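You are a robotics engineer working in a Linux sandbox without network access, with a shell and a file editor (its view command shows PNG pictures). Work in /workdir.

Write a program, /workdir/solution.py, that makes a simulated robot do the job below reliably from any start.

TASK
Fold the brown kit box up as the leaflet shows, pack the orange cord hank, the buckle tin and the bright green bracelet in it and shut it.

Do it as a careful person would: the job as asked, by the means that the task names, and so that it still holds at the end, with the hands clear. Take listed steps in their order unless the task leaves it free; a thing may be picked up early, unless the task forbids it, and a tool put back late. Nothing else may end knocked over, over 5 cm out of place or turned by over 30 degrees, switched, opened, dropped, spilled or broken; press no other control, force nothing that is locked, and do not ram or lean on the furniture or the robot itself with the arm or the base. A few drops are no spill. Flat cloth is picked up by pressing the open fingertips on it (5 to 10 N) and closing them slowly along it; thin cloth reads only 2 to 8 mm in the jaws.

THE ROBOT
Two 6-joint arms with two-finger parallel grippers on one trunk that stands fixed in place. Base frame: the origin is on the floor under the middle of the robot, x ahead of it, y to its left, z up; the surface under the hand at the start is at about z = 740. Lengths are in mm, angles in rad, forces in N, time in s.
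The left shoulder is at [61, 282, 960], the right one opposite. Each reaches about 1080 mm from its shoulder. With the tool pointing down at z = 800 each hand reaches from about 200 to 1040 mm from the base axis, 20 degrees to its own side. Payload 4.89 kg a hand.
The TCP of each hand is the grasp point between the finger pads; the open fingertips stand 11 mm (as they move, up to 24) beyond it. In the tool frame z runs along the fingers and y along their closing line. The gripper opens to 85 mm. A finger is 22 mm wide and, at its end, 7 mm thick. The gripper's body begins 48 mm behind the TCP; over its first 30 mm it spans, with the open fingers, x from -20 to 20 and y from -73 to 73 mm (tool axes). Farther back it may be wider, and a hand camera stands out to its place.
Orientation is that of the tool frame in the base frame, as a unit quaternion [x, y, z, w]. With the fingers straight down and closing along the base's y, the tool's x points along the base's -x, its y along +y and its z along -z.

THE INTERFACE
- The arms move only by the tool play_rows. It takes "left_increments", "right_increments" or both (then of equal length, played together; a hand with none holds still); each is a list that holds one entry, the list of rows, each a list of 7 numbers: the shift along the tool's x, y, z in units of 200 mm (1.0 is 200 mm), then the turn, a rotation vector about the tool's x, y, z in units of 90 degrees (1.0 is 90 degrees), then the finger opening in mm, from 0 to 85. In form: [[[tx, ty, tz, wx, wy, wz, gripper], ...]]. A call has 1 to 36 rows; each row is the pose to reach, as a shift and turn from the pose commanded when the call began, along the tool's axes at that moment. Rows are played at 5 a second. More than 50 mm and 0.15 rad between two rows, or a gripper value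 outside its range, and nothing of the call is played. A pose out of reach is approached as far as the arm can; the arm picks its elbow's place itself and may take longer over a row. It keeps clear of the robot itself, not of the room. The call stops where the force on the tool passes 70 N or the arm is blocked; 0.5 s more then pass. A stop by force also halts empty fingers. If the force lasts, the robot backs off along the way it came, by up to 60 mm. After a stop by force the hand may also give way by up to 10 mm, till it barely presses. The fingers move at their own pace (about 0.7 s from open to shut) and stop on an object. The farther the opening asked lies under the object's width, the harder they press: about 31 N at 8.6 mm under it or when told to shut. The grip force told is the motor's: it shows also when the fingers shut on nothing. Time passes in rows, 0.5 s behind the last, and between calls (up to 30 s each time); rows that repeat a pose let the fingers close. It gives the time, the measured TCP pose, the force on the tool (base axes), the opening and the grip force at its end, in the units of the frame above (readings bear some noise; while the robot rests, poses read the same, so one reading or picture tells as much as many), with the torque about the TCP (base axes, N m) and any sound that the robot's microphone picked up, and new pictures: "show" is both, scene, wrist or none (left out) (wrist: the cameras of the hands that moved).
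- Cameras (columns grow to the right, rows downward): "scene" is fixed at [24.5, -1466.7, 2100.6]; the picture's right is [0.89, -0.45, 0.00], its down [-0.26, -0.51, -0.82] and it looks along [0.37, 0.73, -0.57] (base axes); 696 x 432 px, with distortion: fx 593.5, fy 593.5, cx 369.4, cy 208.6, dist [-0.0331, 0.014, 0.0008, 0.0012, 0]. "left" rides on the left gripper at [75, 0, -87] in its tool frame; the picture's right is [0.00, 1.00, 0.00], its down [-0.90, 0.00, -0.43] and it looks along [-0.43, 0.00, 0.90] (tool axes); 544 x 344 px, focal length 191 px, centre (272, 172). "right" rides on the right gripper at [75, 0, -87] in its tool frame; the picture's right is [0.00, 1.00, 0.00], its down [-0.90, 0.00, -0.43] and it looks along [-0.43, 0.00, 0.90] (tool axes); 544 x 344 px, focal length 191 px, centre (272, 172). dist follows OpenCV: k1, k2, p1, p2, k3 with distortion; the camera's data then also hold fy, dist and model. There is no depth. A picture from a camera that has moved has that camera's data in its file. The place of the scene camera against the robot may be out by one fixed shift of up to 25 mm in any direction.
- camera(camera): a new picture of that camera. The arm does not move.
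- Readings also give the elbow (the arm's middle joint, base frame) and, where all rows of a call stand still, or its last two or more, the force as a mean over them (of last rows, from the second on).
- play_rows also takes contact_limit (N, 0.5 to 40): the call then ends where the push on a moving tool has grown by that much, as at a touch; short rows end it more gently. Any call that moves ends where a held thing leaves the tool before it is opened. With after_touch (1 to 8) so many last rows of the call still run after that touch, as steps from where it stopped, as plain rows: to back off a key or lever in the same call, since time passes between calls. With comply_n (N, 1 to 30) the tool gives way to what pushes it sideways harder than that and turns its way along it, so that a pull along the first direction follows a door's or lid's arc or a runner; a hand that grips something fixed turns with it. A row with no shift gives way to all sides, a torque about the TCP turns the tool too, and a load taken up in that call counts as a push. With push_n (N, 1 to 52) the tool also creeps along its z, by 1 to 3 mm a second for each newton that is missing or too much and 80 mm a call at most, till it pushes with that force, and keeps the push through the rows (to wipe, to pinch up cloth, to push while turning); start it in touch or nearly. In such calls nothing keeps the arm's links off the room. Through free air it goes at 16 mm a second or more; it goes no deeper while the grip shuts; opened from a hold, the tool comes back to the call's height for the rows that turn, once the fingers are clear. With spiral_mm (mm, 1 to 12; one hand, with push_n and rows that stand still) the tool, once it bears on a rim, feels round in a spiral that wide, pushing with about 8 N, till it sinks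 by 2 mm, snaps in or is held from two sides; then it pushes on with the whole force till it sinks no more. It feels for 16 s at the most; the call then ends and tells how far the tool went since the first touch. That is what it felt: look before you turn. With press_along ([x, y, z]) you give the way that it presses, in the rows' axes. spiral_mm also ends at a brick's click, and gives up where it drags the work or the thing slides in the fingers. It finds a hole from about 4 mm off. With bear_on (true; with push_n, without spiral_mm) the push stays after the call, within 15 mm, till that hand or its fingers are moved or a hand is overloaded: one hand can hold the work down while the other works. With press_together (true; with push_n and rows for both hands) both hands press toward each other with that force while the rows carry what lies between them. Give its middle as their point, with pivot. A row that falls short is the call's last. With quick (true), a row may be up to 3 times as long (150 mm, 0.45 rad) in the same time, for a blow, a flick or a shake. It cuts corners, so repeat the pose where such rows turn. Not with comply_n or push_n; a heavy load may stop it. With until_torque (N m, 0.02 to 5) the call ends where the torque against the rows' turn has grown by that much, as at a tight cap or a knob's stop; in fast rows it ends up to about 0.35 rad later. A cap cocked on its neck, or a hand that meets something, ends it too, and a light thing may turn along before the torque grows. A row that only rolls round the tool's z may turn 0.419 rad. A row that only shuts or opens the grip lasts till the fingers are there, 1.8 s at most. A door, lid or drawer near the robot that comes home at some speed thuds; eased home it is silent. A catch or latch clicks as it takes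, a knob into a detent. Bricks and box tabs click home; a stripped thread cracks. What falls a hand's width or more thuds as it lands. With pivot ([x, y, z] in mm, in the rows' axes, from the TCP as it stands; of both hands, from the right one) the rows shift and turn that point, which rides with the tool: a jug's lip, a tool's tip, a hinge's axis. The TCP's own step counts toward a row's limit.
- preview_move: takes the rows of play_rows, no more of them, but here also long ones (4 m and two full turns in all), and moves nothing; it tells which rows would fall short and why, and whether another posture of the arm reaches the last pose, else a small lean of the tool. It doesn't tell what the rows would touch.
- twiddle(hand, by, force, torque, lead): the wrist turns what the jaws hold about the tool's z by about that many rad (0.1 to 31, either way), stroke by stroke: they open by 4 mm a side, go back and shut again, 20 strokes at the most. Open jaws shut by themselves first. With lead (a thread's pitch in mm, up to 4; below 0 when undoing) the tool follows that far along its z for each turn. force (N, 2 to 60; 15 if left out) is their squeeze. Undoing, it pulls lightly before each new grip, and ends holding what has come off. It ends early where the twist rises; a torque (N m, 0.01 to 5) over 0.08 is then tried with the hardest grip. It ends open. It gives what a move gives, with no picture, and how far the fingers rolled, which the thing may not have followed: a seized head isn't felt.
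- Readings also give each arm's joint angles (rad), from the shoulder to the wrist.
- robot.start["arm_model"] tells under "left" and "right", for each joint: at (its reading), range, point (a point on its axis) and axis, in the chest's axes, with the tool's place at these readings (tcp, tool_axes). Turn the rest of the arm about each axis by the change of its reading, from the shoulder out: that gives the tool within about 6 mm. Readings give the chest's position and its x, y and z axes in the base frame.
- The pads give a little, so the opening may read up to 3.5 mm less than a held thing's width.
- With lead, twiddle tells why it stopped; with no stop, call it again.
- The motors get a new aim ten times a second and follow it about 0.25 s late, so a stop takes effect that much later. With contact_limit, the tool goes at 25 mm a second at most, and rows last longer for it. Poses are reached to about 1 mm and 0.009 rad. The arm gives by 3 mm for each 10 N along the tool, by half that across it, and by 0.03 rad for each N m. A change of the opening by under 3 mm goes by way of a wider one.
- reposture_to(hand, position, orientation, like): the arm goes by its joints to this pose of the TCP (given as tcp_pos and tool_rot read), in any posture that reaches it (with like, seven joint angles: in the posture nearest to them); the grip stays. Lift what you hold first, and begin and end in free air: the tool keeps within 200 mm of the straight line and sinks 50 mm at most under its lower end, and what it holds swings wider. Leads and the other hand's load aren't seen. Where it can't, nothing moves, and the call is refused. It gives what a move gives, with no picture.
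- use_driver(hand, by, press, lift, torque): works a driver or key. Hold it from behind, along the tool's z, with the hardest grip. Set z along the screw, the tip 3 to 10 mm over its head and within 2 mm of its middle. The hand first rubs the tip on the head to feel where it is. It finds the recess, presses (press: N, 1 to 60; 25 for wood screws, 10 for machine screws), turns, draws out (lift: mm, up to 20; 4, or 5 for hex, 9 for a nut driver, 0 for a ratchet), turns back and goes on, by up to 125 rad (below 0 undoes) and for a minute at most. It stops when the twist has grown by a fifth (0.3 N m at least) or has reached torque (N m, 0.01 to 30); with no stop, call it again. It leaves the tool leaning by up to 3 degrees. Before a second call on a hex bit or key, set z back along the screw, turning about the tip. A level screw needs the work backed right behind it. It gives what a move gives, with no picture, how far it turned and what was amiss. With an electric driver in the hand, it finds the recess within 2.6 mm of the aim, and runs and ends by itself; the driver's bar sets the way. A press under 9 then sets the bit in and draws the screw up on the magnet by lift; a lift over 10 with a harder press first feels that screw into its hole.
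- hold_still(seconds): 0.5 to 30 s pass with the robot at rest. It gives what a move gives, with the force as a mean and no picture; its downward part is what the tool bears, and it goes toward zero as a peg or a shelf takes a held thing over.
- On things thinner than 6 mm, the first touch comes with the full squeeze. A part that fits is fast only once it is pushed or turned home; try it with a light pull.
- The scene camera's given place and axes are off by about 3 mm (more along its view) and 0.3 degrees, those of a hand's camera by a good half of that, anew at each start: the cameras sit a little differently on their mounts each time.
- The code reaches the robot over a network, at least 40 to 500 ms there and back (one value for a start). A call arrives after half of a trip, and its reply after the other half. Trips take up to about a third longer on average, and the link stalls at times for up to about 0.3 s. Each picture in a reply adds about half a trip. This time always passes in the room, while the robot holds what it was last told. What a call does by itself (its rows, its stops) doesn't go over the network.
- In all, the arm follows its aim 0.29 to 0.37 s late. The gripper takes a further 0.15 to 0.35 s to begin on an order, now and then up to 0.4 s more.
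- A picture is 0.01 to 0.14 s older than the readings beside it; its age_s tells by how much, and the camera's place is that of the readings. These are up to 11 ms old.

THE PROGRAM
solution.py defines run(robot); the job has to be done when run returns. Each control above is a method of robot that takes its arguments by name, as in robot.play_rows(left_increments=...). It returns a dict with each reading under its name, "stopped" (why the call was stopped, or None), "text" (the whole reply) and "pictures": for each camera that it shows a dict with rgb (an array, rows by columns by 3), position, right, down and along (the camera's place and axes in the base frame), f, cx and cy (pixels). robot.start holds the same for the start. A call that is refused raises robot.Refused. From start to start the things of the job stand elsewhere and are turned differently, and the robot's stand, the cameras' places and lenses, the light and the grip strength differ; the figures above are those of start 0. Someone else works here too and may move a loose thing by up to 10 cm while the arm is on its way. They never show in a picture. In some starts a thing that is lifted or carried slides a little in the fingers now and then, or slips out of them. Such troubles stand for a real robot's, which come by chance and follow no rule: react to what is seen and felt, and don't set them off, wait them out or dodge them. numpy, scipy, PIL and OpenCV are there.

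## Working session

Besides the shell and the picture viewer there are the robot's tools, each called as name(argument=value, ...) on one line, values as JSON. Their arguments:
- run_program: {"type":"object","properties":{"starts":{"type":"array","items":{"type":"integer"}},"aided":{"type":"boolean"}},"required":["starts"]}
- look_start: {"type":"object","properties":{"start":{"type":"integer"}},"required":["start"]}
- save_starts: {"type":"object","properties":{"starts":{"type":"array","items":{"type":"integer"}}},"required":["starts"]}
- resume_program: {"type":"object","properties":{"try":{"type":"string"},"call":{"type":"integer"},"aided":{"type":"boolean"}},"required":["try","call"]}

Start 0 reads:
clock: 0.0
left_tcp_pos: [713.6, 290.0, 1001.3]
left_tool_rot: [0.0, 1.0, 0.0, 0.0]
left_wrist_force: [0.1, 0.1, -0.9]
left_torque: [0.02, 0.0, 0.01]
left_gripper_width: 85.3
left_finger_force: 0.0
left_joint angles: [-0.007, 0.424, 0.0, 1.415, 1.84, 1.571, -0.007]
left_elbow: [231.7, 414.3, 1343.9]
right_tcp_pos: [589.6, -212.9, 1008.6]
right_tool_rot: [0.0, 1.0, 0.0, 0.0]
right_wrist_force: [-0.1, -0.8, 0.5]
right_torque: [-0.01, 0.0, 0.04]
right_gripper_width: 85.5
right_finger_force: 0.1
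right_joint angles: [0.134, 0.194, 0.0, 1.705, 1.899, 1.571, 0.134]
right_elbow: [140.8, -402.4, 1377.7]
chest position: [0.1, 0.1, 960.0]
chest axes: [[1.0, 0.0, 0.0], [0.0, 1.0, 0.0], [0.0, 0.0, 1.0]]
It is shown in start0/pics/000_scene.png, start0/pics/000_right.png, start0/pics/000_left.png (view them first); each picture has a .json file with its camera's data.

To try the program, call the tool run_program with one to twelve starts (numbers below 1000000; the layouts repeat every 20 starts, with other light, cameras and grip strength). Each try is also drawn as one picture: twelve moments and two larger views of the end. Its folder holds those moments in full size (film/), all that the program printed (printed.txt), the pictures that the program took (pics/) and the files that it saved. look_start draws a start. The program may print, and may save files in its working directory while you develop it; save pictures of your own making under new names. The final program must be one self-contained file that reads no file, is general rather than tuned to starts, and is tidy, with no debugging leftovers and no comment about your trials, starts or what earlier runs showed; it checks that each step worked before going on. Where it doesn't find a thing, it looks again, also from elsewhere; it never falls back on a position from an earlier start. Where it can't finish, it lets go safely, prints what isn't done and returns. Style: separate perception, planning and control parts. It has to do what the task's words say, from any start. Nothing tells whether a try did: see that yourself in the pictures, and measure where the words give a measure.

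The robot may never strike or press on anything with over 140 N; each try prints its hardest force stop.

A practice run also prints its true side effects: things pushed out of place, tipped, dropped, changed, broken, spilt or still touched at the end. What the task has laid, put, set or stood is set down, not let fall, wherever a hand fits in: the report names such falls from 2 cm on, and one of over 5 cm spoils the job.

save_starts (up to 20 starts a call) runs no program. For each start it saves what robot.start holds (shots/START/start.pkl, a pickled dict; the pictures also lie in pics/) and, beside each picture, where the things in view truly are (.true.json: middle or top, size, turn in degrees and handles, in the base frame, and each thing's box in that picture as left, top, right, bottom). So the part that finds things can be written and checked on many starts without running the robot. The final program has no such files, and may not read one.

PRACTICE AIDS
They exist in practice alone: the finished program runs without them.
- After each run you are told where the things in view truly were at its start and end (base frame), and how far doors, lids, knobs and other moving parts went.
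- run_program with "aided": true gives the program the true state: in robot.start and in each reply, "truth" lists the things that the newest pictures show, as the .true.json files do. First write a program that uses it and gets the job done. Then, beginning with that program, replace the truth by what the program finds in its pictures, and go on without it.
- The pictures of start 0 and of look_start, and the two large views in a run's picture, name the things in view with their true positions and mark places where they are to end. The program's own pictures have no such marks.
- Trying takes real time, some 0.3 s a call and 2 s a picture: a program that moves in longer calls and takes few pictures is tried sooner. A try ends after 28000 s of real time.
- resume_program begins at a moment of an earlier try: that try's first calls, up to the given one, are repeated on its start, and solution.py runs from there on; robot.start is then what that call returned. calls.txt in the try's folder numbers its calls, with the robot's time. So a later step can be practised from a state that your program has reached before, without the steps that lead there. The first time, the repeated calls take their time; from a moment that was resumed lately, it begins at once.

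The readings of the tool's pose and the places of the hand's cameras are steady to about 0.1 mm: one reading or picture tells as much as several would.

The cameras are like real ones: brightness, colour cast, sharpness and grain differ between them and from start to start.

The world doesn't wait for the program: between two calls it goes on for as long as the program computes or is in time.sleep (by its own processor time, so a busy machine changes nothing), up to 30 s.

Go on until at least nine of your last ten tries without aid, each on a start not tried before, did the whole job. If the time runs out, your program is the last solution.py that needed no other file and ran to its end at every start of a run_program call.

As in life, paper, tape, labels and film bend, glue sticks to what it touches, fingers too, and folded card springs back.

```bash
cd /workdir; ls -laR . | head -50; cat start0/pics/*.json; nproc; free -g; python3 -c "import sys,cv2,numpy,scipy;print(sys.version,cv2.__version__,numpy.__version__,scipy.__version__)"
```

```text
.:
total 16
drwxr-xr-x  4 agent agent 4096 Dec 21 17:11 .
drwxr-xr-x 22 root  root  4096 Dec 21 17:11 ..
drwxr-xr-x  2 agent agent 4096 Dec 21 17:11 pics
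drwxr-xr-x  3 agent agent 4096 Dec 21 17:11 start0

./pics:
total 8
drwxr-xr-x 2 agent agent 4096 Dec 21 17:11 .
drwxr-xr-x 4 agent agent 4096 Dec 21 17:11 ..

./start0:
total 12
drwxr-xr-x 3 agent agent 4096 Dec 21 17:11 .
drwxr-xr-x 4 agent agent 4096 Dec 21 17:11 ..
drwxr-xr-x 2 agent agent 4096 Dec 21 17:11 pics

./start0/pics:
total 876
drwxr-xr-x 2 agent agent   4096 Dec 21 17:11 .
drwxr-xr-x 3 agent agent   4096 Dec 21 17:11 ..
-rw-r--r-- 1 agent agent    188 Jan  1  1970 000_left.json
-rw-r--r-- 1 agent agent 247269 Jan  1  1970 000_left.png
-rw-r--r-- 1 agent agent    190 Jan  1  1970 000_right.json
-rw-r--r-- 1 agent agent 243728 Jan  1  1970 000_right.png
-rw-r--r-- 1 agent agent    271 Jan  1  1970 000_scene.json
-rw-r--r-- 1 agent agent 378249 Jan  1  1970 000_scene.png
{"position": [638.5, 289.8, 1089.6], "right": [0.0014, 1.0, 0.0006], "down": [0.903, -0.0016, 0.4297], "along": [0.4297, -0.0, -0.903], "f": 191.1, "cx": 272.0, "cy": 172.0, "age_s": 0.11}{"position": [515.0, -213.7, 1095.5], "right": [0.0012, 1.0, 0.001], "down": [0.903, -0.0016, 0.4295], "along": [0.4295, 0.0004, -0.903], "f": 191.1, "cx": 272.0, "cy": 172.0, "age_s": 0.09}{"position": [24.5, -1466.7, 2100.6], "right": [0.8917, -0.4527, 0.0], "down": [-0.259, -0.5102, -0.8201], "along": [0.3713, 0.7313, -0.5722], "f": 593.5, "cx": 369.4, "cy": 208.6, "fy": 593.5, "dist": [-0.0331, 0.014, 0.0008, 0.0012, 0], "model": "radial", "age_s": 0.1}2
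               total        used        free      shared  buff/cache   available
Mem:               3           0           3           0           0           3
Swap:              0           0           0
3.13.15 (main, Aug  5 2026, 12:25:43) [GCC 15.3.0] 4.12.0 2.3.5 1.16.1
```

View /workdir/start0/pics/000_scene.png

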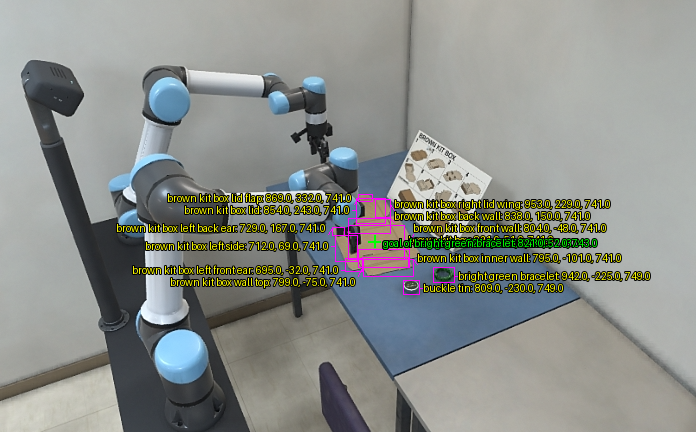

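View /workdir/start0/pics/000_right.png

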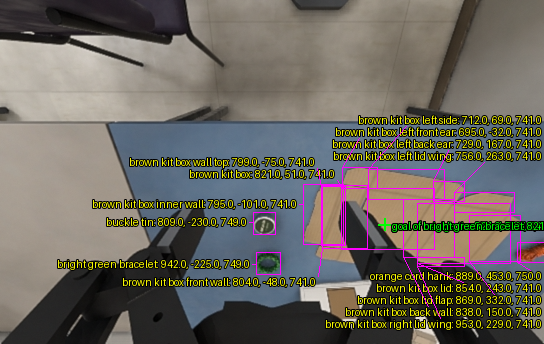

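View /workdir/start0/pics/000_left.png

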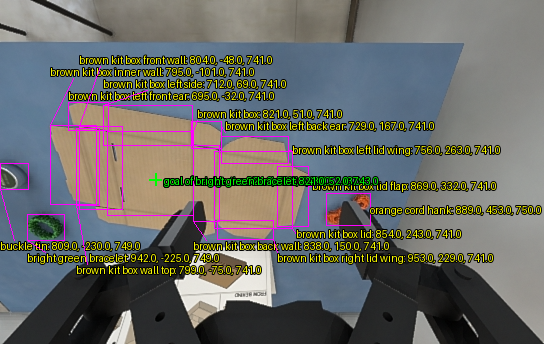

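save_starts(starts=[0,1,2,3,4,5,6,7,8,9,10,11,12,13,14,15,16,17,18,19])

```text
shots/0: start.pkl, pics/000_scene.true.json, pics/000_right.true.json, pics/000_left.true.json
shots/1: start.pkl, pics/000_scene.true.json, pics/000_right.true.json, pics/000_left.true.json
shots/2: start.pkl, pics/000_scene.true.json, pics/000_right.true.json, pics/000_left.true.json
shots/3: start.pkl, pics/000_scene.true.json, pics/000_right.true.json, pics/000_left.true.json
shots/4: start.pkl, pics/000_scene.true.json, pics/000_right.true.json, pics/000_left.true.json
shots/5: start.pkl, pics/000_scene.true.json, pics/000_right.true.json, pics/000_left.true.json
shots/6: start.pkl, pics/000_scene.true.json, pics/000_right.true.json, pics/000_left.true.json
shots/7: start.pkl, pics/000_scene.true.json, pics/000_right.true.json, pics/000_left.true.json
shots/8: start.pkl, pics/000_scene.true.json, pics/000_right.true.json, pics/000_left.true.json
shots/9: start.pkl, pics/000_scene.true.json, pics/000_right.true.json, pics/000_left.true.json
shots/10: start.pkl, pics/000_scene.true.json, pics/000_right.true.json, pics/000_left.true.json
shots/11: start.pkl, pics/000_scene.true.json, pics/000_right.true.json, pics/000_left.true.json
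shots/12: start.pkl, pics/000_scene.true.json, pics/000_right.true.json, pics/000_left.true.json
shots/13: start.pkl, pics/000_scene.true.json, pics/000_right.true.json, pics/000_left.true.json
shots/14: start.pkl, pics/000_scene.true.json, pics/000_right.true.json, pics/000_left.true.json
shots/15: start.pkl, pics/000_scene.true.json, pics/000_right.true.json, pics/000_left.true.json
shots/16: start.pkl, pics/000_scene.true.json, pics/000_right.true.json, pics/000_left.true.json
shots/17: start.pkl, pics/000_scene.true.json, pics/000_right.true.json, pics/000_left.true.json
shots/18: start.pkl, pics/000_scene.true.json, pics/000_right.true.json, pics/000_left.true.json
shots/19: start.pkl, pics/000_scene.true.json, pics/000_right.true.json, pics/000_left.true.json
```

```bash
cd /workdir; ls -R shots/0; cat shots/0/pics/000_left.true.json; echo; python3 -c "
import pickle
d=pickle.load(open('shots/0/start.pkl','rb'))
for k,v in d.items():
    if k=='pictures':
        for c,p in v.items(): print(c,{a:(b if a!='rgb' else b.shape) for a,b in p.items()})
    else: print(k,':',v)
"
```

```text
shots/0:
pics
start.pkl

shots/0/pics:
000_left.json
000_left.png
000_left.true.json
000_right.json
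000_right.png
000_right.true.json
000_scene.json
000_scene.png
000_scene.true.json
{"time_s": 0.0, "things": [{"name": "brown kit box", "centre": [821.0, 51.0, 741.0], "size": [173.0, 153.0, 3.0], "yaw": -10.0, "tilt": 0, "foot_top_z": [740.0, 743.0], "box": [107, 131, 193, 215]}, {"name": "orange cord hank", "centre": [889.0, 453.0, 750.0], "size": [104.0, 29.0, 20.0], "yaw": -51.0, "tilt": 0, "foot_top_z": [740.0, 760.0], "box": [326, 193, 370, 225]}, {"name": "brown kit box inside", "top": [821.0, 52.0, 743.0], "size": [146.0, 116.0], "yaw": -10.0}, {"name": "buckle tin", "centre": [809.0, -230.0, 749.0], "size": [50.0, 50.0, 19.0], "yaw": 167.0, "tilt": 0, "foot_top_z": [740.0, 759.0], "box": [0, 163, 28, 189]}, {"name": "bright green bracelet", "centre": [942.0, -225.0, 749.0], "size": [70.0, 64.0, 18.0], "yaw": -32.0, "tilt": 0, "foot_top_z": [740.0, 758.0], "box": [27, 214, 64, 240]}, {"name": "brown kit box left lid wing", "centre": [756.0, 263.0, 741.0], "handles": [[745.0, 276.0, 741.0]], "moves": "turns", "axis": [0.17, 0.99, 0.0], "pivot": [773.0, 257.0, 741.0], "now": 0.0, "shut_open": [90.0, 0.0], "box": [221, 136, 288, 163]}, {"name": "brown kit box left back ear", "centre": [729.0, 167.0, 741.0], "handles": [[742.0, 186.0, 741.0]], "moves": "turns", "axis": [0.99, -0.17, 0.0], "pivot": [724.0, 141.0, 741.0], "now": 0.0, "shut_open": [90.0, 0.0], "box": [191, 121, 221, 148]}, {"name": "brown kit box lid", "centre": [854.0, 243.0, 741.0], "moves": "turns", "axis": [0.99, -0.17, 0.0], "pivot": [842.0, 173.0, 741.0], "now": 0.0, "shut_open": [90.0, 0.0], "box": [214, 151, 292, 228]}, {"name": "brown kit box lid flap", "centre": [869.0, 332.0, 741.0], "handles": [[871.0, 344.0, 741.0]], "moves": "turns", "axis": [0.99, -0.17, 0.0], "pivot": [866.0, 313.0, 741.0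], "now": 0.0, "shut_open": [90.0, 0.0], "box": [277, 166, 308, 226]}, {"name": "brown kit box back wall", "centre": [838.0, 150.0, 741.0], "moves": "turns", "axis": [0.99, -0.17, 0.0], "pivot": [834.0, 126.0, 741.0], "now": -0.0, "shut_open": [90.0, 0.0], "box": [193, 145, 219, 221]}, {"name": "brown kit box left front ear", "centre": [695.0, -32.0, 741.0], "handles": [[701.0, -56.0, 741.0]], "moves": "turns", "axis": [-0.99, 0.17, 0.0], "pivot": [699.0, -3.0, 741.0], "now": -0.0, "shut_open": [90.0, 0.0], "box": [68, 102, 108, 130]}, {"name": "brown kit box left side", "centre": [712.0, 69.0, 741.0], "moves": "turns", "axis": [0.17, 0.99, 0.0], "pivot": [736.0, 65.0, 741.0], "now": 0.0, "shut_open": [90.0, 0.0], "box": [103, 105, 192, 145]}, {"name": "brown kit box inner wall", "centre": [795.0, -101.0, 741.0], "handles": [[792.0, -116.0, 741.0]], "moves": "turns", "axis": [-0.99, 0.17, 0.0], "pivot": [799.0, -78.0, 741.0], "now": 0.0, "shut_open": [90.0, 0.0], "box": [50, 125, 96, 204]}, {"name": "brown kit box right lid wing", "centre": [953.0, 229.0, 741.0], "handles": [[967.0, 238.0, 741.0]], "moves": "turns", "axis": [-0.17, -0.99, 0.0], "pivot": [935.0, 229.0, 741.0], "now": 0.0, "shut_open": [90.0, 0.0], "box": [217, 220, 273, 239]}, {"name": "brown kit box wall top", "centre": [799.0, -75.0, 741.0], "moves": "turns", "axis": [-0.99, 0.17, 0.0], "pivot": [800.0, -71.0, 741.0], "now": -0.0, "shut_open": [90.0, 0.0], "box": [76, 128, 99, 205]}, {"name": "brown kit box front wall", "centre": [804.0, -48.0, 741.0], "moves": "turns", "axis": [-0.99, 0.17, 0.0], "pivot": [808.0, -25.0, 741.0], "now": -0.0, "shut_open": [90.0, 0.0], "box": [79, 126, 122, 209]}]}
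stopped : None
text : clock: 0.0
left_tcp_pos: [713.6, 290.0, 1001.3]
left_tool_rot: [0.0, 1.0, 0.0, 0.0]
left_wrist_force: [0.1, 0.1, -0.9]
left_torque: [0.02, 0.0, 0.01]
left_gripper_width: 85.3
left_finger_force: 0.0
left_joint angles: [-0.007, 0.424, 0.0, 1.415, 1.84, 1.571, -0.007]
left_elbow: [231.7, 414.3, 1343.9]
right_tcp_pos: [589.6, -212.9, 1008.6]
right_tool_rot: [0.0, 1.0, 0.0, 0.0]
right_wrist_force: [-0.1, -0.8, 0.5]
right_torque: [-0.01, 0.0, 0.04]
right_gripper_width: 85.5
right_finger_force: 0.1
right_joint angles: [0.134, 0.194, 0.0, 1.705, 1.899, 1.571, 0.134]
right_elbow: [140.8, -402.4, 1377.7]
chest position: [0.1, 0.1, 960.0]
chest axes: [[1.0, 0.0, 0.0], [0.0, 1.0, 0.0], [0.0, 0.0, 1.0]]
clock : 0.0
left_tcp_pos : [713.6, 290.0, 1001.3]
left_tool_rot : [0.0, 1.0, 0.0, 0.0]
left_wrist_force : [0.1, 0.1, -0.9]
left_torque : [0.02, 0.0, 0.01]
left_gripper_width : 85.3
left_finger_force : 0.0
left_joint angles : [-0.007, 0.424, 0.0, 1.415, 1.84, 1.571, -0.007]
left_elbow : [231.7, 414.3, 1343.9]
right_tcp_pos : [589.6, -212.9, 1008.6]
right_tool_rot : [0.0, 1.0, 0.0, 0.0]
right_wrist_force : [-0.1, -0.8, 0.5]
right_torque : [-0.01, 0.0, 0.04]
right_gripper_width : 85.5
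right_finger_force : 0.1
right_joint angles : [0.134, 0.194, 0.0, 1.705, 1.899, 1.571, 0.134]
right_elbow : [140.8, -402.4, 1377.7]
chest position : [0.1, 0.1, 960.0]
chest axes : [[1.0, 0.0, 0.0], [0.0, 1.0, 0.0], [0.0, 0.0, 1.0]]
scene {'position': array([   24.5, -1466.7,  2100.6]), 'right': array([ 0.8917, -0.4527,  0.    ]), 'down': array([-0.259 , -0.5102, -0.8201]), 'along': array([ 0.3713,  0.7313, -0.5722]), 'f': 593.5, 'cx': 369.4, 'cy': 208.6, 'fy': 593.5, 'dist': array([-0.0331,  0.014 ,  0.0008,  0.0012,  0.    ]), 'model': 'radial', 'age_s': 0.1, 'rgb': (432, 696, 3)}
right {'position': array([ 515. , -213.7, 1095.5]), 'right': array([0.0012, 1.    , 0.001 ]), 'down': array([ 0.903 , -0.0016,  0.4295]), 'along': array([ 4.295e-01,  4.000e-04, -9.030e-01]), 'f': 191.1, 'cx': 272.0, 'cy': 172.0, 'age_s': 0.09, 'rgb': (344, 544, 3)}
left {'position': array([ 638.5,  289.8, 1089.6]), 'right': array([1.4e-03, 1.0e+00, 6.0e-04]), 'down': array([ 0.903 , -0.0016,  0.4297]), 'along': array([ 0.4297, -0.    , -0.903 ]), 'f': 191.1, 'cx': 272.0, 'cy': 172.0, 'age_s': 0.11, 'rgb': (344, 544, 3)}
arm_model : {'left': {'at': [-0.00628, 0.42377, 0.0, 1.41564, 1.83958, 1.57045, -0.00628], 'range': [[-2.96706, 2.96706], [-1.65806, 1.95477], [0.0, 0.0], [0.03491, 2.86234], [-1.15192, 4.76475], [-2.96706, 2.96706], [-3.05433, 3.05433]], 'point': [[60.0, 420.0, 0.0], [60.9, 282.0, 0.0], [60.9, 282.0, 0.0], [234.8, 414.1, 387.4], [612.7, 416.4, 283.4], [613.5, 289.4, 283.4], [713.6, 290.0, 183.4]], 'axis': [[0.0, 0.0, -1.0], [-0.0062, 1.0, 0.0], [0.0, 0.0, 0.0], [-0.0062, 1.0, 0.0], [0.0062, -1.0, 0.0], [1.0, 0.0062, 0.0002], [-0.0002, 0.0003, 1.0]], 'slides': [False, False, False, False, False, False, False], 'tcp': [713.6, 290.0, 41.4], 'tool_axes': [[-1.0, 0.0, -0.0002], [0.0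, 1.0, -0.0003], [0.0002, -0.0003, -1.0]]}, 'right': {'at': [0.13509, 0.19338, 0.0, 1.70571, 1.89909, 1.5708, 0.13509], 'range': [[-2.96706, 2.96706], [-1.65806, 1.95477], [0.0, 0.0], [0.03491, 2.86234], [-1.15192, 4.76475], [-2.96706, 2.96706], [-3.05433, 3.05433]], 'point': [[60.0, -420.0, 0.0], [41.4, -283.3, 0.0], [41.4, -283.3, 0.0], [140.0, -402.1, 417.1], [507.7, -352.1, 290.7], [490.6, -226.3, 290.7], [589.7, -212.8, 190.7]], 'axis': [[0.0, 0.0, 1.0], [-0.1347, 0.9909, 0.0], [0.0, 0.0, 0.0], [-0.1347, 0.9909, 0.0], [0.1347, -0.9909, 0.0], [-0.9909, -0.1347, -0.0001], [0.0001, 0.0, -1.0]], 'slides': [False, False, False, False, False, False, False], 'tcp': [589.7, -212.8, 48.7], 'tool_axes': [[-1.0, 0.0, -0.0001], [0.0, 1.0, 0.0], [0.0001, 0.0, -1.0]]}}
```

```bash
cd /workdir; mkdir -p tmp; python3 -c "
import pickle,cv2,numpy as np
for s in range(0,20,4):
    rows=[]
    for t in range(s,s+4):
        d=pickle.load(open(f'shots/{t}/start.pkl','rb'))
        P=d['pictures']
        ims=[cv2.resize(P[c]['rgb'],(544,344)) for c in ('scene','right','left')]
        r=np.hstack(ims)[:,:,::-1].copy()
        cv2.putText(r,str(t),(5,25),0,1,(0,0,255),2)
        rows.append(r)
    cv2.imwrite(f'tmp/all{s}.png',np.vstack(rows))
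d=pickle.load(open('shots/0/start.pkl','rb'))
im=d['pictures']['scene']['rgb'][:,:,::-1]
cv2.imwrite('tmp/s0.png',cv2.resize(im[110:310,310:520],None,fx=5,fy=5,interpolation=cv2.INTER_CUBIC))
im=d['pictures']['left']['rgb'][:,:,::-1]
cv2.imwrite('tmp/l0.png',cv2.resize(im,None,fx=3,fy=3,interpolation=cv2.INTER_CUBIC))
"
```

```text
(no output)
```

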